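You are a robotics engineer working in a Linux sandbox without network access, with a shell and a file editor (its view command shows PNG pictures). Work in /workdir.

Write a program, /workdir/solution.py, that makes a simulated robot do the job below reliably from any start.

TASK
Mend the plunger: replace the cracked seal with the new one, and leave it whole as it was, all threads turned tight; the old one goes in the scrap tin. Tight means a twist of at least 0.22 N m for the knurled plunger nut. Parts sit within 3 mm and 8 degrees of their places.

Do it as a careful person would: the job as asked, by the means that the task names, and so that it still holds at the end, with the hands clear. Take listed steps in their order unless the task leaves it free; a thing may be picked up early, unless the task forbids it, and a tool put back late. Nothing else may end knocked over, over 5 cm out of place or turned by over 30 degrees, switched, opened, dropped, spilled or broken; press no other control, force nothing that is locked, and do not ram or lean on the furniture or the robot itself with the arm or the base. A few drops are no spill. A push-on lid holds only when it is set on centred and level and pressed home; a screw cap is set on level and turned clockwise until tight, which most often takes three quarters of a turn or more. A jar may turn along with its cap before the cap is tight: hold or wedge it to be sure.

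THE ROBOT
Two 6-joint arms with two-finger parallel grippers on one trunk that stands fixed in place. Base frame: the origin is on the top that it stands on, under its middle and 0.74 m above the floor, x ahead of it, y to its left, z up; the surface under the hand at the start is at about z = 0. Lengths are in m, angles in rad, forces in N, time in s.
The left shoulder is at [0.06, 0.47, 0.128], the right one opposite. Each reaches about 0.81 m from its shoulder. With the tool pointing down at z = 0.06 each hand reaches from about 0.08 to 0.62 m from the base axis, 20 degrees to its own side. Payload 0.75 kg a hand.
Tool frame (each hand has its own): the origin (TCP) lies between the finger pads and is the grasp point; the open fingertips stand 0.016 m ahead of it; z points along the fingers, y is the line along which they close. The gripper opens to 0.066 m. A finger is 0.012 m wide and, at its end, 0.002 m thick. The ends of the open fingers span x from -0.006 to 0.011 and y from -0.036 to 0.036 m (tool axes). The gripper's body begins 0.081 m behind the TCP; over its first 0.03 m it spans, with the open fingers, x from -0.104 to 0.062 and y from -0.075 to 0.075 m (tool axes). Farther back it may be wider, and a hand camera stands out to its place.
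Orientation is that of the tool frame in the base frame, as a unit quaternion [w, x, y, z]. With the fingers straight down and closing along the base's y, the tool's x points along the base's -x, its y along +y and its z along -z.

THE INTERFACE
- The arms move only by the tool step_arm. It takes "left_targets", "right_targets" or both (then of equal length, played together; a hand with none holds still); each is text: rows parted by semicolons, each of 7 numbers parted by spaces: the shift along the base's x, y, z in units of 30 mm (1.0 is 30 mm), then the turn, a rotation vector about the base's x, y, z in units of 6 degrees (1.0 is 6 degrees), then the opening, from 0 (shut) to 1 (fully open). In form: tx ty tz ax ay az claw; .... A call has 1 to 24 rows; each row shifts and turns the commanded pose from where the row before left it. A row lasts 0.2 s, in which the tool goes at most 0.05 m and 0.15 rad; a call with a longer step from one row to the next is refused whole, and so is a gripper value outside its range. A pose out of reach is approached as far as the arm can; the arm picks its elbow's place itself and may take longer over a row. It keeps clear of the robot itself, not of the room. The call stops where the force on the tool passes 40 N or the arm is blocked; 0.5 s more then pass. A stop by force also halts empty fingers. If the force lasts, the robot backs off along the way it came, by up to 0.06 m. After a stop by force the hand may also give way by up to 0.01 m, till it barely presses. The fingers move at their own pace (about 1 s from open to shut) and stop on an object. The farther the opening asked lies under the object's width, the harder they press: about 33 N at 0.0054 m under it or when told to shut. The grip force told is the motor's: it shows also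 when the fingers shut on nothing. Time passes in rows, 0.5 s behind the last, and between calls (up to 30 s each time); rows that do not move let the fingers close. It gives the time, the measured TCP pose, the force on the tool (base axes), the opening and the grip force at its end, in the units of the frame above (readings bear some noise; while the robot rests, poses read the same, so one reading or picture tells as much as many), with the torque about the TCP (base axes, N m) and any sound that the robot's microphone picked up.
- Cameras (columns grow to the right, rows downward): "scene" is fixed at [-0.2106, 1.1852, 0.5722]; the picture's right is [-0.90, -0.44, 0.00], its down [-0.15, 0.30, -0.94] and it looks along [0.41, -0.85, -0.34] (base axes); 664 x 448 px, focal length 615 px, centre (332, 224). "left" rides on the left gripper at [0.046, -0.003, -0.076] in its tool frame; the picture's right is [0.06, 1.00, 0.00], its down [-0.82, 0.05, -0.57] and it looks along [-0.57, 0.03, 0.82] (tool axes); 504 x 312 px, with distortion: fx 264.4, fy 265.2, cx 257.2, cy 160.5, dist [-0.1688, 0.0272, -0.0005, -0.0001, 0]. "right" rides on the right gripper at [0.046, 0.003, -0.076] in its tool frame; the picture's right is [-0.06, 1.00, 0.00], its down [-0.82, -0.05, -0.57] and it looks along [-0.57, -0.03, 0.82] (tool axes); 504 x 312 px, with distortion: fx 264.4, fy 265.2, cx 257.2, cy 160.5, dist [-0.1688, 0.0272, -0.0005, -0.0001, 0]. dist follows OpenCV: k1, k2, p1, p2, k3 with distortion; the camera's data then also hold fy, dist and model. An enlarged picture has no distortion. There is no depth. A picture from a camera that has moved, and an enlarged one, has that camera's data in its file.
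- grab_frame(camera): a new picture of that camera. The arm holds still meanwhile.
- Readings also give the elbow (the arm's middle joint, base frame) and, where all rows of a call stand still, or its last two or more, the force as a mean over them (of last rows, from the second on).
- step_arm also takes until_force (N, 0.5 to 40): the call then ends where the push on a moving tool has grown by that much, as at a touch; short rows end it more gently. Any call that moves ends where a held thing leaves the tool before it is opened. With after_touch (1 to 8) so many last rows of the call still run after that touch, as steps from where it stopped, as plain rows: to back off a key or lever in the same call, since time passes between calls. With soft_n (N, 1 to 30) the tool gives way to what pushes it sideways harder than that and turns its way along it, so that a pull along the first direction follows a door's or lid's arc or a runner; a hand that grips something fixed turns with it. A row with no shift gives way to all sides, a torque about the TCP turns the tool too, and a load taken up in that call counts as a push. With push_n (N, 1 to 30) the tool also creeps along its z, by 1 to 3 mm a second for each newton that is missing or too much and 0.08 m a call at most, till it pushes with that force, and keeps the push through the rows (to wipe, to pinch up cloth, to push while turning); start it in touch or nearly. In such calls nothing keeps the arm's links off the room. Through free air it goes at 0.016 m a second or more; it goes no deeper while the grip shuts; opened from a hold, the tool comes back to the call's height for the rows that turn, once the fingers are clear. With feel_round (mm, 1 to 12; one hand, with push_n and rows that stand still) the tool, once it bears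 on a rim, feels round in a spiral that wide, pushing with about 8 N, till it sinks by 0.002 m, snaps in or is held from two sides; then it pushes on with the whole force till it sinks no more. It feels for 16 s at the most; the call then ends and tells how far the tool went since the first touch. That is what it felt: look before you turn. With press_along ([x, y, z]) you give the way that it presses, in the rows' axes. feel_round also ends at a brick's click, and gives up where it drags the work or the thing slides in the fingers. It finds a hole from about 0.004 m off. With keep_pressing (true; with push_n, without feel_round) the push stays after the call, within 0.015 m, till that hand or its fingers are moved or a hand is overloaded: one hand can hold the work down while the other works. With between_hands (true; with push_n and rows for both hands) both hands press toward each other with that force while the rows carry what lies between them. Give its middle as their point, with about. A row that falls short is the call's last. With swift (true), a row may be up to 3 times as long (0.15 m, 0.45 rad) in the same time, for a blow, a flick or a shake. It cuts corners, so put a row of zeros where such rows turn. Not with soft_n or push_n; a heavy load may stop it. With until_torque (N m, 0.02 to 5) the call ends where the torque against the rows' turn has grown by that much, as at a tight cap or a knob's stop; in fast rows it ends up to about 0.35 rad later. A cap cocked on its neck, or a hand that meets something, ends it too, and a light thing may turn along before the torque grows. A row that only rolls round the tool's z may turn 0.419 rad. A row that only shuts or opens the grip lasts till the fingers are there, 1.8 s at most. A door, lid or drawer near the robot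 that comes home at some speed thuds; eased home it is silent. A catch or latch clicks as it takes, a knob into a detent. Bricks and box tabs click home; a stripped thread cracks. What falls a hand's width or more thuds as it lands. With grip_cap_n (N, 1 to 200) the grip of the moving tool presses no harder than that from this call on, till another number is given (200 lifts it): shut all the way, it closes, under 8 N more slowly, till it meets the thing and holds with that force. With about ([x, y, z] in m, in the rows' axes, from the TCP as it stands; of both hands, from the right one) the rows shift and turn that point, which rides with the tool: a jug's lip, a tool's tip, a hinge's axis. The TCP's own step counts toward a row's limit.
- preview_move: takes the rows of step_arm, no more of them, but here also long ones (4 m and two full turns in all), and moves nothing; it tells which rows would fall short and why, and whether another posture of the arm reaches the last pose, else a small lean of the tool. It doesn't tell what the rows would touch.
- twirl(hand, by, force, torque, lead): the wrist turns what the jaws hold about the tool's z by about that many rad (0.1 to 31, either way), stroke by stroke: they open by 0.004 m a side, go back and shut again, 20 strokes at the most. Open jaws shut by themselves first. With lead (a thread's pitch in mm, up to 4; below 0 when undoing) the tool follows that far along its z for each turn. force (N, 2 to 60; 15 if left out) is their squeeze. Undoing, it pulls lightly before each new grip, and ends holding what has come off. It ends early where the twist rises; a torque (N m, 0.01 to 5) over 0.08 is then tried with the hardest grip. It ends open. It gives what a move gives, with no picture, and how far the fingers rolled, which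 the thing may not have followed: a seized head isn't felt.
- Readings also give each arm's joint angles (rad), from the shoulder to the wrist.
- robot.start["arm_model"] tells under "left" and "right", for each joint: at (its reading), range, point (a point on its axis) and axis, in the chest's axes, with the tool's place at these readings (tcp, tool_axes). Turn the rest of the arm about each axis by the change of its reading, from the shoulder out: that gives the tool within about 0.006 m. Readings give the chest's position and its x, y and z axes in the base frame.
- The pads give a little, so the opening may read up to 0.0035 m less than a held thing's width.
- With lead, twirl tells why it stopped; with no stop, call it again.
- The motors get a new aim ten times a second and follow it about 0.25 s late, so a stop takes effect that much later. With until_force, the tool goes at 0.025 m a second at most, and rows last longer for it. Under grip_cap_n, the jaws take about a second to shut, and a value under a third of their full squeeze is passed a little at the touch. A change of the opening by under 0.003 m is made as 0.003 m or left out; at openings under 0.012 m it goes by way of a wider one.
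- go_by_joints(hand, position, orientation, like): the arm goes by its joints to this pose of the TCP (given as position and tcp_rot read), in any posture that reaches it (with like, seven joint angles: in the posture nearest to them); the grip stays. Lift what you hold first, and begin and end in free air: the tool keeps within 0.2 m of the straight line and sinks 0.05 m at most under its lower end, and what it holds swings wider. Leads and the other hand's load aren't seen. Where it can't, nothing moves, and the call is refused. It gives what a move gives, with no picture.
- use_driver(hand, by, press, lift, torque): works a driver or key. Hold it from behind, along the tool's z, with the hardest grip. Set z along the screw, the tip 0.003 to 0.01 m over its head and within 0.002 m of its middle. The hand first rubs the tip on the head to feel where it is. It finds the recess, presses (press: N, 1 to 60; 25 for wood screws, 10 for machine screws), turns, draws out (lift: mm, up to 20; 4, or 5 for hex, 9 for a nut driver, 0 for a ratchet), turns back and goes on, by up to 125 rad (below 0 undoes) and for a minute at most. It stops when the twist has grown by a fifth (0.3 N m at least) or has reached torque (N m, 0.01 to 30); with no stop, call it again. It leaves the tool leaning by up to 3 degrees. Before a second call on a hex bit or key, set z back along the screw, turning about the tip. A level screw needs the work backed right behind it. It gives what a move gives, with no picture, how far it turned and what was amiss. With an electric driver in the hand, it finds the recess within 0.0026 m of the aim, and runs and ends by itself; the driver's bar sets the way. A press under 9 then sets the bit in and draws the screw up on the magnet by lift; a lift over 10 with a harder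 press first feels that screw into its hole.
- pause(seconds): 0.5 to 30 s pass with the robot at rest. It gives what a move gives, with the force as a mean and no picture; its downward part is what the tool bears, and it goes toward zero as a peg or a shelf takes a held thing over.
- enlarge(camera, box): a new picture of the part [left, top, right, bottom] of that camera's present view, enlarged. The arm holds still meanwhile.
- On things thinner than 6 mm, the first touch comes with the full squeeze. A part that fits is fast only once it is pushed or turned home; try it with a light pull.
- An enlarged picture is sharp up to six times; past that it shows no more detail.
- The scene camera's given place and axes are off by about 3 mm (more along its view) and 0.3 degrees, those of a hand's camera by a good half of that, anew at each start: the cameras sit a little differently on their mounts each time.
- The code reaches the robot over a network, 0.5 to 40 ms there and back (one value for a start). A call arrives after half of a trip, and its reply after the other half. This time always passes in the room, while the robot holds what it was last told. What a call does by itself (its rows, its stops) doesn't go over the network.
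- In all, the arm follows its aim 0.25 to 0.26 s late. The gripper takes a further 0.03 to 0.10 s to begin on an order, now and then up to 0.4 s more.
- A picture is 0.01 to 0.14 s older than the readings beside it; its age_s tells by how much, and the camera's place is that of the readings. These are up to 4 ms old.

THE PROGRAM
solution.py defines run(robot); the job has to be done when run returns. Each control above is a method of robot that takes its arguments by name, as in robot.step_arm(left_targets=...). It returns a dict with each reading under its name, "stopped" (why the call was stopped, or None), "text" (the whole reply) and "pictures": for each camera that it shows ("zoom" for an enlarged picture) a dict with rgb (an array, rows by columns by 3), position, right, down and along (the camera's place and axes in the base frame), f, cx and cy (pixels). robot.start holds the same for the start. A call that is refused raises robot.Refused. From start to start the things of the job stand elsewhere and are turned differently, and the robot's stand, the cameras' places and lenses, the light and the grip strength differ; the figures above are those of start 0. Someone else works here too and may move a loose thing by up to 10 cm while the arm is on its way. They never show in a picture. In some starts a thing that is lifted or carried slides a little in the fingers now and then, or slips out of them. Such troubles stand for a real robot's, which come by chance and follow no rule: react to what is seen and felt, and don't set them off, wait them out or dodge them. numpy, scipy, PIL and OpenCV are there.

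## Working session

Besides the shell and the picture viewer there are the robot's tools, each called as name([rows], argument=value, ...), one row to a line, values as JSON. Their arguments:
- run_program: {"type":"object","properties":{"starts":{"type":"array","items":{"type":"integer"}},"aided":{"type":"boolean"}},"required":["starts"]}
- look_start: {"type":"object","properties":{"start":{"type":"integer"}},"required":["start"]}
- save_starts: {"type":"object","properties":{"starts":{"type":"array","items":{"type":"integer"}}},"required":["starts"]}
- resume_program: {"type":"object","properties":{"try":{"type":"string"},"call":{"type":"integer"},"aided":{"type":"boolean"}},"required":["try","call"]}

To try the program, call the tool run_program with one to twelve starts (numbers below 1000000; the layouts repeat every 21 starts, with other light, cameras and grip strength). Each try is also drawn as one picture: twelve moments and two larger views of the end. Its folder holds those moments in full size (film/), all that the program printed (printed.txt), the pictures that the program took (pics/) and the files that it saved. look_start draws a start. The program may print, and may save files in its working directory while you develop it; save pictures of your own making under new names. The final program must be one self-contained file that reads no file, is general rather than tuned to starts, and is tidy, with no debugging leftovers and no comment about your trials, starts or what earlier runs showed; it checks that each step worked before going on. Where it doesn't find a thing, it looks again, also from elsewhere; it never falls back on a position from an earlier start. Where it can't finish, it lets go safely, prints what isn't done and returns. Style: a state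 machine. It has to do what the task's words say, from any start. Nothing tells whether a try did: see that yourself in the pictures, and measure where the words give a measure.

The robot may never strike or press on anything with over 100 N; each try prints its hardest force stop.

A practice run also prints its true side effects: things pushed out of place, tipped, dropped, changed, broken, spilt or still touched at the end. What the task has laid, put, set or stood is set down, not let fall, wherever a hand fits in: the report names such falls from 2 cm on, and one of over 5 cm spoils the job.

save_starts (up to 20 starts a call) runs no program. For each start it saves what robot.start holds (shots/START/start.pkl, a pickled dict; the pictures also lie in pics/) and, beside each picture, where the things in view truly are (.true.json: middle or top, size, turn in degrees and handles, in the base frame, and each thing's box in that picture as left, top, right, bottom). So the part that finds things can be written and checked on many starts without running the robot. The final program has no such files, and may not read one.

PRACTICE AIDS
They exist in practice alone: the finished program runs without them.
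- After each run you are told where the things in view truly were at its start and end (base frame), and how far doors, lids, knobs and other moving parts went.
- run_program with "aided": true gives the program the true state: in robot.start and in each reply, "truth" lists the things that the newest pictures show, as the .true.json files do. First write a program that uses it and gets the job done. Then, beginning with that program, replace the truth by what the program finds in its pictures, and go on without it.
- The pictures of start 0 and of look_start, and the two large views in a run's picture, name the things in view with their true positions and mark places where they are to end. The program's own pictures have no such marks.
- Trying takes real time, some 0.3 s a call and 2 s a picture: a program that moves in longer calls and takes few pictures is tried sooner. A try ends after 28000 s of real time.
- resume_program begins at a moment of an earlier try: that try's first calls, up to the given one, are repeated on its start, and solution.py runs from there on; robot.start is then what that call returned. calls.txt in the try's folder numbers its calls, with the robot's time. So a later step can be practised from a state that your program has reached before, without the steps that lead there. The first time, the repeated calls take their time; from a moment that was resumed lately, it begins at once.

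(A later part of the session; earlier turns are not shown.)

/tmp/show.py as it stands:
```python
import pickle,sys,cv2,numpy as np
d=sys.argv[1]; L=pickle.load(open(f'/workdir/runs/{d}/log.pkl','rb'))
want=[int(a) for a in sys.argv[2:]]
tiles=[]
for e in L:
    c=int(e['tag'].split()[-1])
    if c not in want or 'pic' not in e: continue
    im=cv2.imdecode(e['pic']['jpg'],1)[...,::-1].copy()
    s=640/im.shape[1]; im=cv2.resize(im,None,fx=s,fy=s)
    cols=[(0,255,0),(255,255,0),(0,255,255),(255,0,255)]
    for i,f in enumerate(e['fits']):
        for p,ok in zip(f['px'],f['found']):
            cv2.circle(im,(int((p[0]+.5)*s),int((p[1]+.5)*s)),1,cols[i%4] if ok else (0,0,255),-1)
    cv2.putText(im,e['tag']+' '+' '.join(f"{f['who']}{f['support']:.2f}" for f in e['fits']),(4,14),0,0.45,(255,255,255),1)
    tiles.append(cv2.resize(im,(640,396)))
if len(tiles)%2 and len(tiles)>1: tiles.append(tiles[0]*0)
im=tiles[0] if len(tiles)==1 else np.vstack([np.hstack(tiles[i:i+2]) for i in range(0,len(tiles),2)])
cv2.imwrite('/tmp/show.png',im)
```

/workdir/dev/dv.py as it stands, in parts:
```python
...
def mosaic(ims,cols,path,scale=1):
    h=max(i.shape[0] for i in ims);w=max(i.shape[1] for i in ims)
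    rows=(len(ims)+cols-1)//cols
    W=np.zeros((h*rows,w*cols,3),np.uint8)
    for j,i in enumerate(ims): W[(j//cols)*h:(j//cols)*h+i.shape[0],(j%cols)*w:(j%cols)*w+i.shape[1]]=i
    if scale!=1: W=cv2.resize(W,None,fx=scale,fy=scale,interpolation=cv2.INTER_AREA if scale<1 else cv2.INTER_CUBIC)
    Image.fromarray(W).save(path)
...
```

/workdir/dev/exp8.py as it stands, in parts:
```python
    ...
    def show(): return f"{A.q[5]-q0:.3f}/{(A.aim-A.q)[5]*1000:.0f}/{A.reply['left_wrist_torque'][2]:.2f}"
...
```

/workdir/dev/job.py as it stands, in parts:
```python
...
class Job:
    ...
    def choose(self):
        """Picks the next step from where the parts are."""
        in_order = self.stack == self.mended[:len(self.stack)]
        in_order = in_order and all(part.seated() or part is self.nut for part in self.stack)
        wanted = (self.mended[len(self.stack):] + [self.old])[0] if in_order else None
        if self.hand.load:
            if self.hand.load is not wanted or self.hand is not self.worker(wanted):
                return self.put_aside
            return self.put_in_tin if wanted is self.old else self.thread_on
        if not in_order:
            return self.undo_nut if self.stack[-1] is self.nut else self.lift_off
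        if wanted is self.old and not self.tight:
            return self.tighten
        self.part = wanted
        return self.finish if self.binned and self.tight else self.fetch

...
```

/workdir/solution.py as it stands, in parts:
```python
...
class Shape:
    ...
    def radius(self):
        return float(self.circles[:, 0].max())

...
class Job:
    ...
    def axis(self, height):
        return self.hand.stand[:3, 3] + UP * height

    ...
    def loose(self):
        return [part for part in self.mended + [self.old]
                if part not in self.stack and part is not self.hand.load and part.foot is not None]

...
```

```bash
cd /workdir; for s in 1 8 9 3; do echo == $s; grep -B7 -A1 "SETBACK" runs/013_start$s/out.txt | grep -v '!!' | cut -c1-175; done
```

```text
== 1
[196 234s]    slip_over True [  1.6  -1.  122.8] [-0.5 21.6 16.1  2.3 -7.2  1. ]
[197 236s]    release spacer [377.3 162.6  63.5] lead [  3.   25.2  14.4  -1.7 -18.1   3. ]
[201 240s]    sight True s0.81/277 [378. 164.] rise 1.8 [-0.1 -0.6 -0. ]  stand[377, 162, 65]
[201 240s]    on_rod spacer [-0.8 -0.  62.7] s0.91/91
[201 240s] FETCH upper seal
[204 244s]    confirm upper seal True [170.9 140.3   0.2] s0.87/267 seal[377, 162, 64] seal[168, 137, 8] d seal[189, -3, 8]
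[205 246s]    settle [ 0.8  0.5 -0.6] -> [ 0.8  0.5 -0.6] True 0
[206 247s] SETBACK Setback('the fingers missed the upper seal')
[206 247s] RECOVER upper seal
--
[240 278s]    slip_over True [ -0.5   0.4 122.2] [ 3.9 19.4 -0.1 -5.6 -2.2  3.3]
[241 280s]    release upper seal [377.3 163.6  87.5] lead [  2.   25.5  10.9  -4.8 -10.3   3. ]
[245 283s]    sight True s0.83/204 [378.1 163.2] rise 1.7 [-0.2 -0.7 -0. ]  stand[377, 162, 65]
[245 283s]    on_rod upper seal [-0.9  0.4 88. ] s0.84/217
[245 283s] FETCH follower
[248 286s]    confirm follower True [245.6 150.5   0.2] s0.87/179 llower[245, 149, 13]
[249 288s]    settle [-0.7  0.2  0.7] -> [-0.7  0.2  0.7] True 0
[250 289s] SETBACK Setback('the fingers missed the follower')
[250 289s] RECOVER follower
--
[287 321s]    slip_over True [ -0.3  -0.8 122.1] [-5.4 27.9  4.6  6.3  0.5 -7. ]
[288 323s]    release follower [376.7 163.2  92.9] lead [-3.9 31.3  3.4  5.5 -2.9 -4. ]
[292 326s]    sight True s0.81/351 [377.2 164.1] rise 1.5 [-0.4 -0.5  0. ]  stand[377, 162, 65]
[292 326s]    on_rod follower [-0.4 -0.4 93.1] s0.90/113
[292 326s] FETCH nut
[295 330s]    confirm nut True [196.2 203.2  -2.9] s0.80/164 er nut[194, 201, 8]
[299 334s] SETBACK Setback('stopped in row 1 (left hand): the force on the tool passed its limit at 42 N (the readings are from after the stop); the commanded pose is now the 
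[299 334s] RECOVER nut
== 8
[244 270s]    release follower [384.5 127.7  92.5] lead [-0.7 31.4  3.1 -1.6 -2.6 -4. ]
[248 272s]    sight True s0.85/386 [384.3 127.2] rise 1.9 [1.5 3.6 0.1]  stand[387, 137, 65]
[248 272s]    on_rod follower [ 0.5  0.1 91.2] s0.93/94
[248 272s] FETCH nut
[251 276s]    confirm nut True [207.9 166.8  -2. ] s0.85/164 er nut[213, 179, 8]
[259 282s]    settle [-0.2  0.8 -3.5] -> [-0.5  0.9 -1.7] False 7
[260 283s] SETBACK Setback('stopped in row 1 (left hand): the force on the tool passed its limit at 40 N (the readings are from after the stop); the commanded pose is now the 
[260 283s] RECOVER nut
== 9
[84 106s]    confirm nut True [234.  168.6  -2.4] s0.75/164 er nut[233, 172, 8]
[84 106s] LIFT_OFF nut
[87 109s]    sight True s0.88/399 [408.8 137.7] rise 1.9 [3.1 1.5 0.2]  stand[407, 142, 65]
[87 109s]    on_rod follower [-0.4 -0.1 91.8] s0.96/107
[91 113s]    settle [-3.1 -1.   2.9] -> [-0.1  0.2  0.8] True 3
[92 114s]    take follower [ 2.5 -0.  29.6] 0.0268 33.3
[93 116s] SETBACK Setback('stopped in row 6 (left hand): the held thing left the tool; the commanded pose is now the measured one')
[93 116s] RECOVER follower
--
[287 300s]    release follower [407.7 138.2  91. ] lead [-1.1 26.2  6.4 -4.7 -5.8 -0. ]
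[291 303s]    sight True s0.82/387 [407.3 138.2] rise 2.8 [3.1 1.7 0.2]  stand[407, 142, 65]
[291 303s]    on_rod follower [-0.2  0.2 92.7] s0.88/108
[291 303s] FETCH nut
[294 306s]    confirm nut True [233.6 168.6  -1.7] s0.77/164 er nut[233, 172, 8]
[302 313s]    settle [-0.3  0.2 -2. ] -> [-0.3  0.2 -1.5] False 7
[303 313s] SETBACK Setback('stopped in row 1 (left hand): the force on the tool passed its limit at 40 N (the readings are from after the stop); the commanded pose is now the 
[303 313s] RECOVER nut
== 3
[275 294s]    settle [-0.7  0.5 -2.2] -> [-0.7  0.3 -0.7] True 1
[276 295s]    take nut [ 3.   0.  18.2] 0.0323 27.9
[278 296s]    hold [ 2.1  0.2 16.9] [-0. -0.] s0.97/130 gap 0.0323
[278 296s] THREAD_ON nut
[280 299s]    hold [ 2.4  0.3 16.6] [-0.2  0.1] s0.95/131 gap 0.0323
[280 299s]    sight True s0.86/397 [401.4 125.9] rise 0.6 [-1.8  0.9 -0. ] foot [ -2.9   1.7 148.3]  stand[403, 127, 65] er nut[401, 128, 155]t1
[282 301s] SETBACK Setback('stopped in row 1 (left hand): the force on the tool passed its limit at 40 N (the readings are from after the stop); the commanded pose is now the 
[282 301s] RECOVER nut
```

```bash
cd /workdir; p(){ awk -v a=$2 -v b=$3 '{c=substr($1,2)+0; if(c>=a&&c<=b) print}' runs/$1/out.txt | grep -v '!!' | cut -c1-${4:-165}; }; declare -f p > /tmp/p.sh; echo == 1; p 013_start1 206 220; p 013_start1 250 264; echo == 3; p 013_start3 268 295; echo == 13; grep -n "THREAD_ON follower" runs/013_start13/out.txt | head -2; p 013_start13 230 330 | head -60
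```

```text
== 1
[206 247s] SETBACK Setback('the fingers missed the upper seal')
[206 247s] RECOVER upper seal
[211 254s] FETCH upper seal
[214 256s]    confirm upper seal False [170.9 140.3   0.2] s0.12/210 seal[377, 162, 64] seal[105, 137, 8] d seal[189, -3, 8]
[216 258s]    seek upper seal [106.  138.5   5. ] seal[377, 162, 64] seal[105, 137, 8] d seal[189, -3, 8]
[218 259s]    confirm upper seal True [106.  140.2  -0.5] s0.91/268 seal[377, 162, 64] seal[105, 137, 8] d seal[189, -3, 8]
[250 289s] SETBACK Setback('the fingers missed the follower')
[250 289s] RECOVER follower
[255 296s] FETCH follower
[258 297s]    confirm follower True [245.3 151.1   0.8] s0.85/179 llower[245, 149, 13]
[260 299s]    settle [ 0.5  1.7 -0.7] -> [ 1.  -0.2  0.1] True 1
[261 300s]    take follower [ 1.5 -0.  29.7] 0.0266 33.5
[263 302s]    hold [ 1.1  0.  28.2] [0.4 0.4] s0.92/117 gap 0.0266
[263 302s] THREAD_ON follower
== 3
[270 288s]    sight True s0.84/411 [400.6 126.2] rise 0.5 [-1.8  0.8 -0. ]  stand[403, 127, 65]
[270 288s]    on_rod follower [-0.2  0.7 92.6] s0.98/110
[270 288s] FETCH nut
[273 292s]    confirm nut True [218.7 166.5  -0.1] s0.82/164 er nut[222, 168, 8]
[275 294s]    settle [-0.7  0.5 -2.2] -> [-0.7  0.3 -0.7] True 1
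[276 295s]    take nut [ 3.   0.  18.2] 0.0323 27.9
[278 296s]    hold [ 2.1  0.2 16.9] [-0. -0.] s0.97/130 gap 0.0323
[278 296s] THREAD_ON nut
[280 299s]    hold [ 2.4  0.3 16.6] [-0.2  0.1] s0.95/131 gap 0.0323
[280 299s]    sight True s0.86/397 [401.4 125.9] rise 0.6 [-1.8  0.9 -0. ] foot [ -2.9   1.7 148.3]  stand[403, 127, 65] er nut[401, 128, 155]t1
[282 301s] SETBACK Setback('stopped in row 1 (left hand): the force on the tool passed its limit at 40 N (the readings are from after the stop); the commanded pose i
[282 301s] RECOVER nut
[285 304s]    roll 0.78 T -0.01 [406.5 124.8 173.8]
[286 305s] THREAD_ON nut
[288 305s]    hold [ 4.1  0.2 16.9] [-1.9 -0. ] s0.92/131 gap 0.0323
[288 305s]    sight True s0.84/387 [400.4 126.8] rise -1.1 [-2.  1. -0.] foot [ -0.9  -2.5 143.1]  stand[403, 127, 65] er nut[402, 125, 151]t1
== 13
166:[287 303s] THREAD_ON follower
194:[325 342s] THREAD_ON follower
[231 259s]    hold [ 2.2  0.1 17.6] [0.2 0. ] s0.88/226 gap 0.0486
[231 259s] THREAD_ON upper seal
[233 262s]    hold [ 2.3  0.1 17.8] [ 0.  -0.1] s0.90/226 gap 0.0486
[233 262s]    sight True s0.90/234 [385.4  44.6] rise 5.3 [ 3.5 -2.5  0.2] foot [  1.   -0.2 154.6]  stand[380, 40, 65] seal[381, 40, 64] seal[381, 40, 160]t1 d seal
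[238 266s]    settle [-1.2  0.6  3.2] -> [-0.   0.1  0.2] True 4
[239 266s]    hold [ 2.3  0.1 17.7] [-0.  -0.1] s0.92/226 gap 0.0486
[239 266s]    sight True s0.88/185 [386.3  43.1] rise 2.6 [ 3.3 -2.3  0.2] foot [ -1.3   1.3 131.6]  stand[380, 40, 65] seal[381, 40, 64] seal[379, 41, 137] d seal[1
[246 271s]    settle [ 1.2 -1.2  2.5] -> [-0.6 -0.   1.5] False 7
[247 271s]    hold [ 2.3  0.1 17.8] [ 0.  -0.1] s0.90/226 gap 0.0486
[247 271s]    sight True s0.87/201 [386.7  43.1] rise 2.4 [ 3.4 -2.3  0.2] foot [  0.4  -0.2 132.5]  stand[380, 40, 65] seal[381, 40, 64] seal[381, 40, 138] d seal[1
[249 274s]    slip_over False [  0.1  -0.5 129.2] [ -3.2  37.3  16.9   5.6 -11.3   1.6]
[258 280s]    settle [ 0.1  1.5 -6.3] -> [ 0.2  1.3 -1.4] False 7
[259 280s]    hold [ 2.3  0.1 17.8] [ 0.  -0.1] s0.90/226 gap 0.0486
[259 280s]    sight True s0.89/201 [386.5  43.4] rise 2.9 [ 3.3 -2.2  0.2] foot [  0.3  -1.8 136. ]  stand[380, 40, 65] seal[381, 40, 64] seal[381, 38, 142]t1 d seal
[266 286s]    settle [-0.3  1.6 -2. ] -> [ 0.7 -0.7  0.5] False 7
[267 286s]    hold [ 2.3  0.1 17.7] [ 0. -0.] s0.90/226 gap 0.0486
[267 286s]    sight True s0.88/187 [386.4  42.9] rise 2.4 [ 3.3 -2.2  0.2] foot [ -0.9   1.1 133.3]  stand[380, 40, 65] seal[381, 40, 64] seal[380, 41, 139] d seal[1
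[271 289s]    settle [ 0.8 -1.   0.8] -> [-0.1  0.1 -0.9] True 4
[272 289s]    hold [ 2.3  0.1 17.8] [ 0.  -0.1] s0.91/226 gap 0.0486
[272 289s]    sight True s0.86/199 [386.4  43.3] rise 2.9 [ 3.3 -2.2  0.2] foot [  0.   -0.7 135.3]  stand[380, 40, 65] seal[381, 40, 64] seal[381, 39, 141]t1 d seal
[274 291s]    slip_over True [  0.2   0.4 120.6] [ 2.2 22.7  7.6 -2.  -5.8 -4.8]
[275 293s]    release upper seal [386.3  43.6  88.3] lead [  3.2  25.3  13.9   1.7 -16.4  -1. ]
[279 296s]    sight True s0.90/209 [387.1  43.3] rise 1.6 [ 3.2 -2.3  0.1]  stand[380, 40, 65]
[279 296s]    on_rod upper seal [-0.5 -0.5 87.7] s0.88/213
[279 296s] FETCH follower
[282 299s]    confirm follower True [231.1 145.2   0.5] s0.89/180 llower[223, 140, 13]
[284 301s]    settle [-1.  -0.7 -2.3] -> [ 0.1 -0.3  0.8] True 1
[285 302s]    take follower [ 1.5  0.  28.5] 0.0267 33.0
[287 303s]    hold [ 2.8  0.2 27.6] [ 0.6 -0.1] s0.97/118 gap 0.0267
[287 303s] THREAD_ON follower
[289 306s]    hold [ 3.3  0.3 31.9] [-0.4 -0.2] s0.95/124 gap 0.0267
[289 306s]    sight False s0.60/278 [387.1  43.3] rise 1.6 [ 3.2 -2.3  0.1] foot [ -1.    1.2 144.1]  stand[380, 40, 65] llower[384, 37, 168]t2
[291 308s]    hold [ 2.8  0.1 32.3] [ 0.9 -0.2] s0.93/122 gap 0.0267
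[293 311s]    hold [ 2.6  0.1 32.4] [ 0.9 -0.1] s0.96/122 gap 0.0267
[295 312s]    hold [ 2.4  0.2 32.5] [ 1.2 -0.1] s0.98/121 gap 0.0267
[297 314s]    hold [ 2.5  0.1 32.5] [ 1.1 -0.1] s0.88/120 gap 0.0267
[299 317s]    hold [ 2.7  0.1 32.2] [1.  0.1] s0.93/122 gap 0.0267
[301 319s]    hold [ 2.6  0.1 32.4] [ 1.2 -0. ] s0.93/122 gap 0.0267
[301 319s]    find_stand left [391.4  42.6] s0.88/300 [ 3.4 -2.2  0.1] 3.4  stand[380, 40, 65]
[303 321s]    hold [ 2.8  0.3 31.8] [ 0.8 -0.2] s0.96/124 gap 0.0267
[303 321s]    sight True s0.67/298 [379.9  50.4] rise 14.2 [ 3.6 -2.5  0.2] foot [  9.3  -6.3 154.2]  stand[380, 40, 65] llower[389, 35, 168]t2
[305 322s]    hold [ 2.9  0.1 31.9] [ 0.6 -0. ] s0.98/124 gap 0.0267
[305 322s]    sight True s0.89/238 [388.4  40.1] rise 0.3 [ 3.4 -2.3  0.2] foot [ -4.    6.  133.9]  stand[380, 40, 65] llower[377, 46, 144]t1
[307 323s]    hold [ 2.9  0.3 31.8] [ 0.7 -0.2] s0.99/124 gap 0.0267
[307 323s]    sight False s0.57/278 [388.4  40.1] rise 0.3 [ 3.4 -2.3  0.2] foot [ -1.4   3.6 139.2]  stand[380, 40, 65] llower[385, 35, 165]t1
[309 325s]    hold [ 2.7  0.1 32.1] [ 0.9 -0.2] s0.94/122 gap 0.0267
[311 328s]    hold [ 2.5  0.1 32.5] [ 0.9 -0.2] s0.96/120 gap 0.0267
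[313 329s]    hold [ 2.4  0.2 32.5] [ 1.2 -0.1] s0.98/121 gap 0.0267
[315 332s]    hold [ 2.4  0.1 32.4] [ 1.  -0.1] s0.88/120 gap 0.0267
[317 334s]    hold [ 2.6  0.1 32.1] [ 0.9 -0. ] s0.91/120 gap 0.0267
[319 336s]    hold [ 2.6  0.1 32.3] [ 1.1 -0.1] s0.93/122 gap 0.0267
[319 336s]    find_stand left [391.4  43.4] s0.86/302 [ 3.4 -2.2  0.2] 3.7  stand[380, 40, 65]
[321 338s]    hold [ 2.8  0.4 31.8] [ 0.7 -0.3] s0.98/124 gap 0.0267
[321 338s]    sight True s0.63/292 [379.6  51.1] rise 15.0 [ 3.5 -2.6  0.2] foot [  7.5  -7.5 155.5]  stand[380, 40, 65] llower[386, 35, 169]t2
[321 338s] SETBACK Setback('the stand does not show from above')
[321 338s] RECOVER follower
[324 341s]    roll 0.91 T -0.01 [394.9  40.5 178.4]
[325 342s] THREAD_ON follower
[326 343s] SETBACK Setback('stopped in row 1 (left hand): the force on the tool passed its limit at 40 N (the readings are from after the stop); the commanded pose i
[326 343s] RECOVER follower
```

```bash
cd /workdir; python3 - <<'EOF'
import pickle,numpy as np
np.set_printoptions(precision=1,suppress=True,linewidth=200)
for d,lo,hi in (('013_start13',150,330),('012_start13',230,345)):
  L=pickle.load(open(f'runs/{d}/log.pkl','rb'))
  print(d)
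  for e in L:
    c=int(e['tag'].split()[-1])
    if not e['load'] or not lo<=c<=hi: continue
    f=(e['place']@e['hold']); rise=e['place'][2,3]-e['pose'][2,3]
    h={'nut':8,'follower':12.5,'spacer':13}.get(e['load'],7.7)/1000
    mid=f[:3,3]+f[:3,2]*h-[0,0,rise]
    T=[t for t in e['truth'] if 'centre' in t and e['load'].split()[-1] in t['name']]
    if not T: continue
    t=min(T,key=lambda t:np.linalg.norm(t['centre']-mid))
    print(c,e['load'][:8],e['pose'][:3,3]*1000,np.round(e['q'],2).tolist(),'true-read',(t['centre']-mid)*1000,t['tilt'])
EOF
```

```text
013_start13
160 new seal [316.2 240.6  57.3] [0.75, 0.15, 1.98, -0.05, 1.08, 0.74] true-read [-4.7 -4.9  0.4] 1
162 new seal [392.9  42.5 173.2] [0.93, 0.81, 0.49, -0.05, 1.87, 0.92] true-read [-4.8 -4.5  4.6] 2
171 new seal [388.6  44.6 147.3] [0.93, 0.77, 0.66, -0.05, 1.77, 0.92] true-read [-6.3 -2.7  1.1] 0
179 new seal [390.6  43.6 150.3] [0.92, 0.8, 0.59, -0.03, 1.81, 0.92] true-read [-6.1 -2.7  1.1] 1
193 spacer [186.7   9.1  52.8] [1.32, 0.54, 1.38, -0.05, 1.27, 1.57] true-read [-8.  -4.6  0.7] 1
195 spacer [391.2  44.8 178.5] [0.93, 0.78, 0.52, -0.06, 1.86, 0.93] true-read [-3.7 -4.8  5.1] 2
204 spacer [387.5  43.9 153.3] [0.94, 0.76, 0.64, -0.06, 1.78, 0.92] true-read [-6.2 -2.9  0. ] 4
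213 spacer [390.6  42.9 158.4] [0.92, 0.87, 0.42, -0.02, 1.93, 0.92] true-read [-6.4 -2.2 -0.2] 1
215 spacer [390.3  41.6 162.9] [0.92, 0.86, 0.42, -0.01, 1.92, 0.92] true-read [-6.1 -1.7  0.3] 2
231 upper se [161.2 138.2  43.7] [1.3, 0.17, 2.0, -0.05, 1.02, 1.29] true-read [-9.9 -5.4  0.2] 1
233 upper se [388.5  44.4 167.1] [0.94, 0.76, 0.61, -0.06, 1.81, 0.92] true-read [-5.3 -4.5  3. ] 1
239 upper se [387.4  44.3 146.7] [0.94, 0.75, 0.68, -0.06, 1.75, 0.93] true-read [-6.1 -3.3  0.3] 0
247 upper se [389.3  42.8 147.9] [0.94, 0.76, 0.67, -0.06, 1.75, 0.93] true-read [-6.1 -2.9  0.2] 0
259 upper se [389.1  41.8 150.9] [0.94, 0.75, 0.67, -0.05, 1.75, 0.93] true-read [-5.8 -3.7  1.2] 1
267 upper se [387.9  43.9 148.6] [0.93, 0.76, 0.67, -0.05, 1.76, 0.93] true-read [-5.5 -3.   0.4] 0
272 upper se [388.8  42.6 150.1] [0.93, 0.76, 0.67, -0.05, 1.75, 0.93] true-read [-5.4 -3.6  0.9] 1
287 follower [231.1 147.5  52.5] [1.1, 0.21, 1.92, -0.04, 1.07, 1.09] true-read [-8.  -4.8  0.5] 1
289 follower [389.6  44.1 174.3] [0.93, 0.81, 0.48, -0.05, 1.9, 0.91] true-read [-2.2 -7.5 13. ] 2
291 follower [273.7 193.3 210.2] [0.95, -0.02, 1.65, -0.06, 1.53, 0.03] true-read [-8.2 -5.4  0.6] 2
293 follower [258.7  91.2 196. ] [1.11, 0.28, 1.31, -0.05, 1.61, 1.09] true-read [-8.7 -4.6  0.9] 1
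295 follower [259.3 -19.1 196.8] [1.2, 0.79, 0.44, -0.05, 1.96, 1.2] true-read [-6.5 -7.3 13.2] 2
297 follower [434.5 117.3 208.1] [0.78, 0.66, 0.65, -0.06, 1.87, 0.02] true-read [-4.8 -2.2 -0.1] 1
299 follower [381.6  89.4 198. ] [0.89, 0.55, 0.87, -0.05, 1.76, 0.88] true-read [-5.7 -3.3  0.7] 1
301 follower [140.7  91.5 201. ] [1.39, 0.12, 1.51, -0.06, 1.55, 1.39] true-read [-10.9  -3.5   0.9] 1
303 follower [392.7  43.8 171.8] [0.92, 0.86, 0.39, -0.04, 1.95, 0.92] true-read [-0.3 -9.2 15.5] 2
305 follower [387.4  46.4 165.5] [0.93, 0.74, 0.64, -0.05, 1.79, 0.92] true-read [-7.3 -0.1 -2.1] 1
307 follower [390.4  42.7 170.6] [0.93, 0.88, 0.36, -0.06, 1.97, 0.92] true-read [-2.  -8.4 13.6] 1
309 follower [275.  190.3 214.3] [0.95, -0.01, 1.63, -0.07, 1.54, 0.03] true-read [-7.7 -5.4  0.4] 2
311 follower [257.7  91.2 198.4] [1.11, 0.27, 1.31, -0.05, 1.61, 1.1] true-read [-7.8 -4.5  0.5] 1
313 follower [260.7 -18.8 196.8] [1.2, 0.79, 0.44, -0.06, 1.96, 1.2] true-read [-6.  -7.7 13.2] 2
315 follower [432.3 114.9 210.8] [0.79, 0.66, 0.63, -0.07, 1.88, 0.02] true-read [-5.7 -2.8  0.2] 1
317 follower [382.   87.7 200.9] [0.89, 0.57, 0.83, -0.06, 1.78, 0.88] true-read [-5.3 -3.8  0.8] 1
319 follower [141.   91.2 200.1] [1.39, 0.12, 1.51, -0.05, 1.55, 1.39] true-read [-11.   -4.2   0.7] 1
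321 follower [390.7  43.1 172.2] [0.92, 0.88, 0.35, -0.04, 1.97, 0.92] true-read [-1.2 -8.6 15.9] 2
012_start13
242 follower [229.  157.9  55.6] [1.1, 0.17, 1.96, -0.05, 1.06, 1.09] true-read [-7.4 -5.1 -0. ] 1
244 follower [378.   55.  176.1] [0.94, 0.67, 0.73, -0.06, 1.77, 0.93] true-read [-5.5 -3.2  0.4] 0
252 follower [378.   53.3 159.8] [0.94, 0.67, 0.8, -0.06, 1.71, 0.94] true-read [-5.5 -3.4  0.7] 0
260 follower [377.6  55.3 158.7] [0.94, 0.68, 0.78, -0.05, 1.74, 0.94] true-read [-5.8 -3.6 -0.1] 1
263 follower [378.2  54.  161.9] [0.94, 0.67, 0.78, -0.05, 1.73, 0.94] true-read [-5.5 -4.1  0.7] 0
280 follower [377.7  54.3 174.4] [0.94, 0.68, 0.73, -0.06, 1.78, 0.93] true-read [-6.  -3.5  0.6] 0
285 follower [378.   53.9 165.3] [0.94, 0.67, 0.78, -0.07, 1.73, 0.93] true-read [-5.5 -3.2  0.7] 1
302 follower [379.9  53.6 171.8] [0.94, 0.7, 0.71, -0.06, 1.78, 0.93] true-read [-5.2 -3.9  0.8] 1
310 follower [377.9  53.8 163.3] [0.95, 0.66, 0.8, -0.07, 1.71, 0.94] true-read [-5.6 -4.   0.5] 0
326 follower [377.4  54.8 170.5] [0.94, 0.68, 0.74, -0.06, 1.77, 0.93] true-read [-5.7 -3.1  0.6] 1
329 follower [378.1  53.3 161.8] [0.94, 0.67, 0.78, -0.06, 1.73, 0.94] true-read [-5.4 -3.5  0.3] 0
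343 nut [206.3  96.3  40. ] [1.22, 0.33, 1.78, -0.06, 1.09, 1.21] true-read [-8.7 -5.5  1.1] 1
345 nut [379.1  53.5 162.5] [0.94, 0.67, 0.78, -0.06, 1.72, 0.93] true-read [-6.4 -2.7  0.4] 0
```

```bash
cd /workdir; . /tmp/p.sh; echo == 4; grep -n "SETBACK" runs/013_start4/out.txt | head -3 | cut -c1-100; c=$(grep -m1 SETBACK runs/013_start4/out.txt | tr -d '[' | cut -d' ' -f1); p 013_start4 $((c-3)) $((c+25)); echo == 5;  c=$(grep -m1 SETBACK runs/013_start5/out.txt | tr -d '[' | cut -d' ' -f1); p 013_start5 $((c-4)) $((c+50)) 150
```

```text
== 4
52:[67 96s] SETBACK Setback('stopped in row 6 (left hand): the held thing left the tool; the command
134:[210 241s] SETBACK Setback('the fingers missed the upper seal')
674:[857 777s] SETBACK Setback('the nut does not come tight')
[64 91s]    hold [ 1.4  0.1 15.2] [-2.3  0.1] s0.95/129 gap 0.0324
[64 91s]    sight True s0.87/379 [396.6 106.1] rise 0.6 [3.2 1.1 0.1] foot [  0.   -0.  139.5]  stand[396, 110, 65] er nut[397, 110, 148]
[66 93s]    roll 0.84 T 0.02 [396.3 107.4 161.4]
[66 93s] PUT_ASIDE nut
[66 93s]    spot [212. 148.   0.] 52
[67 96s] SETBACK Setback('stopped in row 6 (left hand): the held thing left the tool; the commanded pose is now the measured one')
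[67 96s] RECOVER nut
[68 97s]    release nut [229.2 145.9 143.5] lead [ 0.4 13.4  6.5 -0.6 -0.4 -6.7]
[73 102s] LIFT_OFF nut
[76 105s]    sight True s0.92/372 [396.7 105.5] rise 0.5 [3.5 1.1 0.1]  stand[396, 110, 65]
[76 105s]    on_rod follower [-0.1 -0.1 91.1] s0.91/104
[81 110s]    settle [-4.1 -0.3  1. ] -> [ 0.4 -0.5 -0.1] True 4
[82 111s]    take follower [ 3.3  0.  31. ] 0.027 33.2
[83 112s] PUT_ASIDE follower
[83 112s]    spot [244.  80.   0.] 51
[85 115s]    hold [ 3.5  0.2 32.3] [-0.1 -0.3] s0.96/125 gap 0.027
[86 117s]    release follower [240.2  78.6  -0.9] lead [-5.8 22.8  4.8 -7.7 -8.5 -4. ]
[89 118s]    confirm follower True [240.2  78.4  -0.2] s0.91/171 llower[241, 83, 13]
[89 118s] LIFT_OFF follower
[92 122s]    sight True s0.91/233 [396.8 105.7] rise 0.5 [3.4 1.1 0.1]  stand[396, 110, 65]
[92 122s]    on_rod upper seal [-0.3 -0.5 86.5] s0.86/206
== 5
[167 209s]    settle [-0.3  0.5 -1. ] -> [-0.3  0.5 -1. ] True 0
[168 211s]    take spacer [ 2.4  0.  30.6] 0.0398 31.7
[170 212s]    hold [ 2.   0.3 30.2] [ 0.7 -0.5] s0.92/157 gap 0.0398
[170 212s] THREAD_ON spacer
[171 216s] SETBACK Setback('stopped in row 11 (left hand): the held thing left the tool; the commanded pose is now the measured one')
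[171 216s] RECOVER spacer
[172 217s]    release spacer [361.7 100.8 153.3] lead [ 4.8 36.8 10.6  3.2 -8.9  2.4]
[179 222s]    sight True s0.88/312 [362.4  98.2] rise 0.9 [-1.9 -0.  -0.1]  stand[363, 96, 65]
[179 222s]    on_rod spacer None s0.41/94
[179 222s] FETCH spacer
[184 227s]    confirm spacer True [317.4 113.7  17. ] s0.88/178 spacer[318, 113, 28]t180
[188 231s] SETBACK Setback('stopped in row 1 (left hand): the force on the tool passed its limit at 40 N (the readings are from after the stop); the c
[188 231s] RECOVER spacer
[193 237s] FETCH spacer
[196 239s]    confirm spacer True [317.3 113.5  17.9] s0.89/176 spacer[318, 113, 28]t180
[200 243s] SETBACK Setback('stopped in row 1 (left hand): the force on the tool passed its limit at 40 N (the readings are from after the stop); the c
[200 243s] RECOVER spacer
[205 248s] FETCH spacer
[208 250s]    confirm spacer True [317.3 113.5  18. ] s0.92/177 spacer[318, 113, 28]t180
[212 254s] SETBACK Setback('stopped in row 1 (left hand): the force on the tool passed its limit at 40 N (the readings are from after the stop); the c
[212 254s] RECOVER spacer
[217 259s] FETCH spacer
[220 262s]    confirm spacer True [316.9 115.7  17.7] s0.89/176 spacer[318, 115, 28]t180
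```

```bash
cd /workdir; . /tmp/p.sh; p 013_start4 205 232 | grep -v "hold\|settle"; grep "confirm nut\|seek nut" runs/013_start4/out.txt | head -4; grep -m1 -A22 "TIGHTEN" runs/013_start4/out.txt | grep -c roll;  c=$(grep -m1 TIGHTEN runs/013_start4/out.txt | tr -d '[' | cut -d' ' -f1); p 013_start4 $((c-3)) $((c+170)) 100 | grep -v "sight\|settle\|take" | awk '/roll/{printf "%s/%s ",$4,$6; next}{print}'; python3 /tmp/show.py 013_start5 179 184 196 294
```

```text
[207 238s]    confirm upper seal True [176.8 187.   -0.4] s0.89/267 seal[397, 109, 64] seal[176, 189, 8] d seal[171, -3, 8]
[210 241s] SETBACK Setback('the fingers missed the upper seal')
[210 241s] RECOVER upper seal
[215 248s] FETCH upper seal
[218 249s]    confirm upper seal False [176.8 187.   -0.4] s0.13/204 seal[397, 109, 64] seal[156, 120, 8] d seal[171, -3, 8]
[220 250s]    seek upper seal [157.  117.5   5. ] seal[397, 109, 64] seal[156, 120, 8] d seal[171, -3, 8]
[222 252s]    confirm upper seal True [155.5 114.7  -0.8] s0.92/267 seal[397, 109, 64] seal[156, 120, 8] d seal[171, -3, 8]
[229 259s]    take upper seal [ 4.2  0.  19.2] 0.05 32.9
[231 260s] THREAD_ON upper seal
[285 307s]    confirm nut False [229.2 145.9 143.5] s0.33/160 er nut[277, 81, 8]t180
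[289 310s]    seek nut [272.5  77.    5. ] er nut[277, 81, 8]t180
[291 312s]    confirm nut True [277.6  76.6  -1.3] s0.89/164 er nut[277, 81, 8]t180
18
-2.79/0.01 [345 368s]    hold [ 3.7  0.1 15.2] [-1.9  0. ] s0.86/129 gap 0.0324
[345 368s]    start_nut True [  1.   -0.1 122. ]
[345 368s]    release nut [396.7 106.5 122. ] lead [ -4.2  12.7   2.9  -0.2   3.  -12.1]
[346 369s] TIGHTEN nut
[349 374s]    on_rod nut [  0.1   0.2 115.5] s0.91/148
2.62/0.11 2.45/0.16 2.26/0.1 2.09/0.07 1.9/0.1 1.72/0.1 1.55/0.11 1.37/0.15 1.19/0.1 1.01/0.14 0.83/0.11 0.65/0.08 0.47/0.15 0.28/0.1 0.1/0.07 -0.07/0.2 -0.12/0.12 -0.16/0.11 -0.19/0.16 -0.24/0.04 -0.28/0.05 -0.32/0.1 -0.35/0.15 -0.4/0.1 -0.43/0.17 -0.48/0.03 -0.52/0.05 -0.56/0.13 -0.6/0.18 -0.6/-0.08 [383 399s]    pull_tight False
[383 399s]    release nut [396.1 106.4 115.3] lead [-4.2 20.9  9.4 -0.8  7.4  0.9]
[387 404s]    on_rod nut [  0.    0.  115.6] s0.89/148
2.62/0.08 2.44/0.13 2.26/0.13 2.08/0.13 1.9/0.15 1.73/0.2 1.68/0.11 1.64/0.04 1.6/0.18 1.56/0.07 1.51/0.09 1.48/0.13 1.43/0.06 1.4/0.1 1.35/0.07 1.31/0.07 1.27/0.09 1.23/0.16 1.2/0.14 1.19/0.11 [414 424s]    pull_tight False
[414 424s]    release nut [397.2 106.2 114.6] lead [ 1.8 16.7 12.7 -6.3 -8.9  3.9]
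[418 428s]    on_rod nut [  0.8  -0.1 115.1] s0.87/144
2.62/0.07 2.44/0.13 2.26/0.08 2.08/0.07 1.9/0.07 1.72/0.1 1.54/0.09 1.36/0.07 1.18/0.13 1.0/0.05 0.82/0.03 0.65/0.13 0.46/0.04 0.28/0.02 0.1/0.05 -0.08/0.05 -0.25/0.08 -0.44/0.08 -0.61/0.08 -0.8/0.07 -0.98/0.08 -1.16/0.12 -1.33/0.11 -1.51/0.15 -1.7/0.09 -1.87/0.1 -2.05/0.15 -2.23/0.1 -2.41/0.05 -2.59/0.12 -2.78/0.09 -2.95/0.12 [454 455s]    pull_tight False
[454 455s]    release nut [396.5 105.6 114.1] lead [ -2.2  20.7   3.6  -1.   -0.9 -17. ]
[458 460s]    on_rod nut [  0.4  -0.6 114.9] s0.86/148
2.62/0.18 2.57/0.14 2.54/0.16 2.5/0.12 2.47/0.18 2.42/0.2 2.39/0.19 2.34/0.08 2.3/0.09 2.26/0.17 2.22/0.07 2.18/0.06 2.14/0.15 2.1/0.07 2.1/0.04 [479 477s]    pull_tight False
[479 477s]    release nut [396.4 105.9 114.7] lead [ 2.2 22.7  5.7 -2.  -5.   2.9]
[483 479s]    on_rod nut [ -0.2  -0.8 114.9] s0.86/144
2.62/0.05 2.44/0.07 2.26/0.02 2.08/0.08 1.9/0.08 1.72/0.11 1.54/0.09 1.36/0.1 1.18/0.08 1.0/0.1 0.82/0.09 0.64/0.09 0.46/0.09 0.28/0.04 0.1/0.08 -0.07/0.08 -0.26/0.09 -0.44/0.12 -0.62/0.05 -0.79/0.1 -0.97/0.08 -1.16/0.09 -1.33/0.11 -1.51/0.13 -1.69/0.07 -1.87/0.11 -2.06/0.13 -2.23/0.12 -2.42/0.13 
```

View /tmp/show.png

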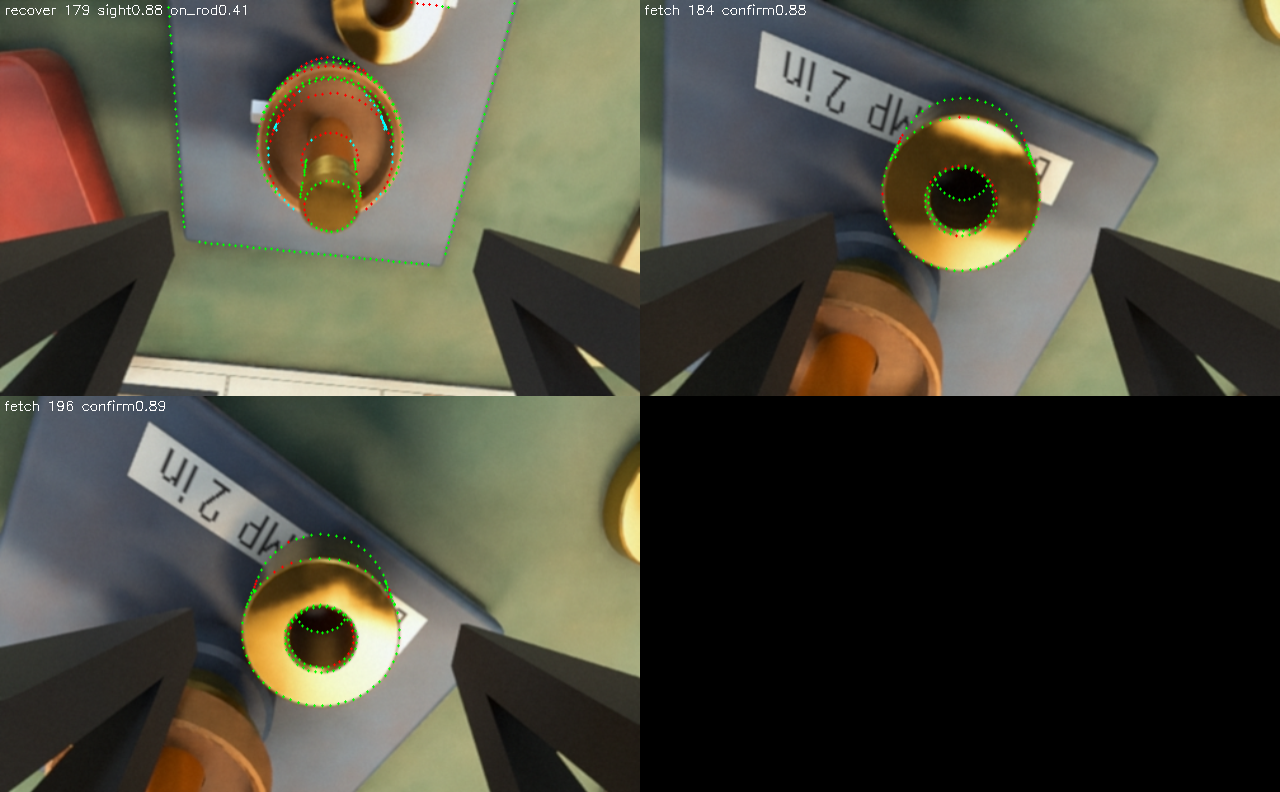

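```bash
cd /workdir; python3 - <<'EOF'
import pickle,numpy as np,cv2
def crop(d,c,who):
    L=pickle.load(open(f'runs/{d}/log.pkl','rb'))
    for e in L:
        if e['fits'] and e['fits'][-1]['who']==who and (c(e)):
            im=cv2.imdecode(e['pic']['jpg'],1)[...,::-1]; p=e['fits'][-1]['px']; m=(p.min(0)+p.max(0))/2; r=(p.max(0)-p.min(0)).max()*.58
            o=cv2.getRectSubPix(np.ascontiguousarray(im),(int(2*r),int(2*r)),tuple(map(float,m)))
            o=(255*(cv2.resize(o,(380,380),interpolation=cv2.INTER_CUBIC)/255.)**.7).astype(np.uint8)
            cv2.putText(o,d[4:]+' '+e['tag'],(4,14),0,.5,(255,255,255),1); print(im.shape,[t for t in e['truth'] if t.get('tilt')==180][:1]); return o
n=lambda k:(lambda e:int(e['tag'].split()[-1])==k)
first=lambda tag,k:(lambda e,s=[0]: e['tag'].startswith(tag) and (s.__setitem__(0,s[0]+1) or s[0]==k))
ims=[crop('013_start4',n(291),'confirm'),crop('013_start0',first('put_aside',1),'confirm'),crop('013_start4',n(349),'on_rod'),crop('013_start4',first('undo',2),'on_rod'),
crop('013_start5',n(184),'confirm'),crop('013_start5',first('put_aside',4),'confirm'),crop('013_start5',n(208),'confirm'),crop('013_start5',first('fetch',2),'confirm')]
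cv2.imwrite('/tmp/show.png',np.vstack([np.hstack(ims[:4]),np.hstack(ims[4:])]))
EOF
```

```text
(313, 504, 3) [{'name': 'knurled plunger nut', 'centre': [0.277, 0.081, 0.008], 'size': [0.034, 0.034, 0.016], 'yaw': -69.0, 'tilt': 180, 'foot_top_z': [0.0, 0.016]}]
(313, 504, 3) []
(313, 504, 3) [{'name': 'knurled plunger nut', 'centre': [0.396, 0.11, 0.123], 'size': [0.034, 0.034, 0.016], 'yaw': 136.0, 'tilt': 180, 'foot_top_z': [0.115, 0.131]}]
(313, 504, 3) []
(313, 504, 3) [{'name': 'brass spacer', 'centre': [0.318, 0.113, 0.028], 'size': [0.04, 0.04, 0.026], 'yaw': 56.0, 'tilt': 180, 'foot_top_z': [0.015, 0.041]}]
(313, 504, 3) []
(313, 504, 3) [{'name': 'brass spacer', 'centre': [0.318, 0.113, 0.028], 'size': [0.04, 0.04, 0.026], 'yaw': 56.0, 'tilt': 180, 'foot_top_z': [0.015, 0.041]}]
(313, 504, 3) []
```

View /tmp/show.png

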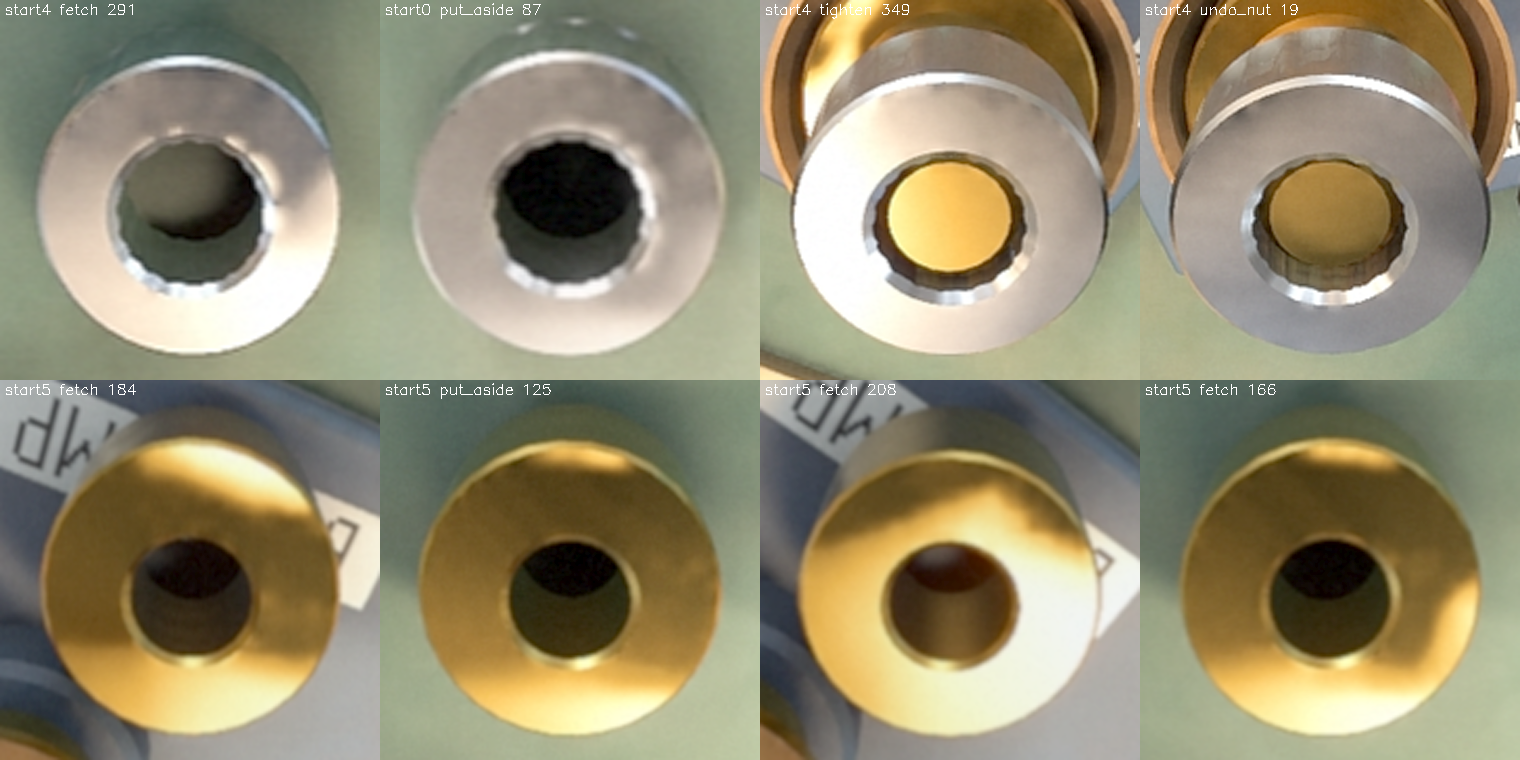

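```bash
cd /workdir; for s in 0 1 2 3 5 6 8 9; do echo -n "$s: "; awk '/TIGHTEN/{f=1} f&&/roll/{a[++n]=$4"/"$6} /pull_tight True/{for(i=n-9;i<=n;i++) printf "%s ",a[i]; print "n="n; exit}' runs/013_start$s/out.txt; done; for s in 0 1 2 3 5 6 8 9; do grep -h "start_nut" runs/013_start$s/out.txt | cut -c10-; done | tr '\n' ' '; echo; cat runs/013_start*/out.txt | grep -c "slip_over True"; cat runs/013_start*/out.txt | grep -c "slip_over False"; cat runs/013_start*/out.txt | grep "sight_tin" | cut -c12-100 | head -12
cat > /tmp/t.py <<'EOF'
import sys; sys.path.insert(0,'/workdir/dev')
from dv import *
import runpy
G=runpy.run_path('/workdir/solution.py')
ims=[]
for s in (0,1,9,13):
    ck=pickle.load(open(f'/workdir/runs/013_start{s}/ck.pkl','rb'))
    k=[k for k in ck if pickle.loads(ck[k])[0]=='thread_on'][0]
    job=G['thaw'](pickle.loads(ck[k])[1],{},None)
    b=job.table.bare; im=np.dstack([b*120+40]*3).astype(np.uint8)
    im=np.ascontiguousarray(cv2.resize(im,None,fx=2,fy=2,interpolation=0))
    px=lambda p:(int((p[1]+.4)*500),int((p[0]-.04)*500))
    for p in job.loose(): cv2.circle(im,px(p.foot),int(p.shape.radius()*500),(255,0,0),1)
    cv2.circle(im,px(job.axis(0)),12,(0,0,255),-1); cv2.circle(im,px(job.left.points[0]),5,(0,255,0),-1)
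    cv2.circle(im,px(job.left.points[0]),200,(0,255,0),1)
    ims.append(im[::-1,::-1])
mosaic(ims,2,'/tmp/show.png')
EOF
python3 /tmp/t.py
```

```text
0: -1.47/0.19 -1.5/0.19 -1.54/0.31 -1.58/0.27 -1.61/0.31 -1.65/0.38 -1.68/0.43 -1.72/0.46 -1.76/0.53 -1.76/0.11 n=28
1: -1.85/0.33 -1.89/0.38 -1.94/0.33 -1.98/0.28 -2.03/0.17 -2.07/0.13 -2.1/0.25 -2.13/0.31 -2.17/0.38 -2.17/-0.02 n=36
2: -1.28/0.11 -1.47/0.23 -1.5/0.25 -1.54/0.28 -1.58/0.36 -1.61/0.36 -1.65/0.42 -1.68/0.45 -1.72/0.54 -1.72/-0.02 n=34
3: -1.34/0.23 -1.39/0.12 -1.42/0.12 -1.46/0.2 -1.49/0.3 -1.53/0.33 -1.57/0.39 -1.61/0.39 -1.64/0.34 -1.64/-0.31 n=34
5: -1.26/0.04 -1.45/0.1 -1.63/0.09 -1.8/0.11 -1.98/0.15 -2.15/0.3 -2.19/0.34 -2.23/0.34 -2.26/0.49 -2.26/0.0 n=28
6: -1.27/0.14 -1.44/0.18 -1.48/0.23 -1.52/0.29 -1.56/0.33 -1.6/0.38 -1.63/0.43 -1.68/0.46 -1.71/0.54 -1.71/0.13 n=35
8: -0.68/0.06 -0.85/0.08 -1.04/0.02 -1.22/0.08 -1.39/0.08 -1.56/0.35 -1.6/0.34 -1.63/0.42 -1.67/0.53 -1.67/0.0 n=27
9: -0.9/0.09 -1.09/0.05 -1.26/0.07 -1.44/0.15 -1.61/0.26 -1.65/0.31 -1.69/0.4 -1.72/0.46 -1.76/0.54 -1.76/-0.08 n=33
]    start_nut True [  0.   -0.5 125.2] ]    start_nut True [ -0.2  -0.4 125.7] ]    start_nut True [ -0.4   0.1 126.9] ]    start_nut False [ -0.6   0.2 127.2] ]    start_nut True [ -0.3   0.5 125.1] ]    start_nut True [  0.5  -0.3 125.4] ]    start_nut True [  0.1   0.4 125.3] ]    start_nut True [  0.6   0.1 126.4] ]    start_nut True [ -0.4   0.1 125.2] 
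40
6
   sight_tin True s0.99/160 [0.4 0.7] [ 382.3 -100.8] ap tin[381, -98, 18]
   sight_tin True s0.94/52 [0.2 0.5] [382.  -97.8] ap tin[381, -98, 18]
   sight_tin True s1.00/160 [0.3 0.5] [ 350.  -103.4] ap tin[353, -87, 18]
   sight_tin True s0.94/67 [0.2 0.6] [355.5 -92.5] ap tin[353, -87, 18]
   sight_tin True s1.00/55 [0.2 0.7] [352.6 -89.2] ap tin[353, -87, 18]
   sight_tin True s1.00/146 [0.7 0.4] [ 364.7 -115.5] ap tin[362, -118, 18]
   sight_tin True s1.00/52 [0.6 0.2] [ 363.5 -123.5] ap tin[362, -118, 18]
   sight_tin True s0.97/160 [0.3 0.5] [347.4 -83.3] ap tin[355, -90, 18]
   sight_tin True s1.00/60 [0.2 0.6] [348.8 -80.6] ap tin[355, -90, 18]
   sight_tin True s0.92/160 [0.9 0.3] [422.  -73.3] ap tin[424, -73, 18]
   sight_tin True s1.00/54 [0.7 0.2] [422.5 -70.3] ap tin[424, -73, 18]
   sight_tin True s0.99/160 [0.4 0.5] [351.8 -88.2] ap tin[361, -76, 18]
```

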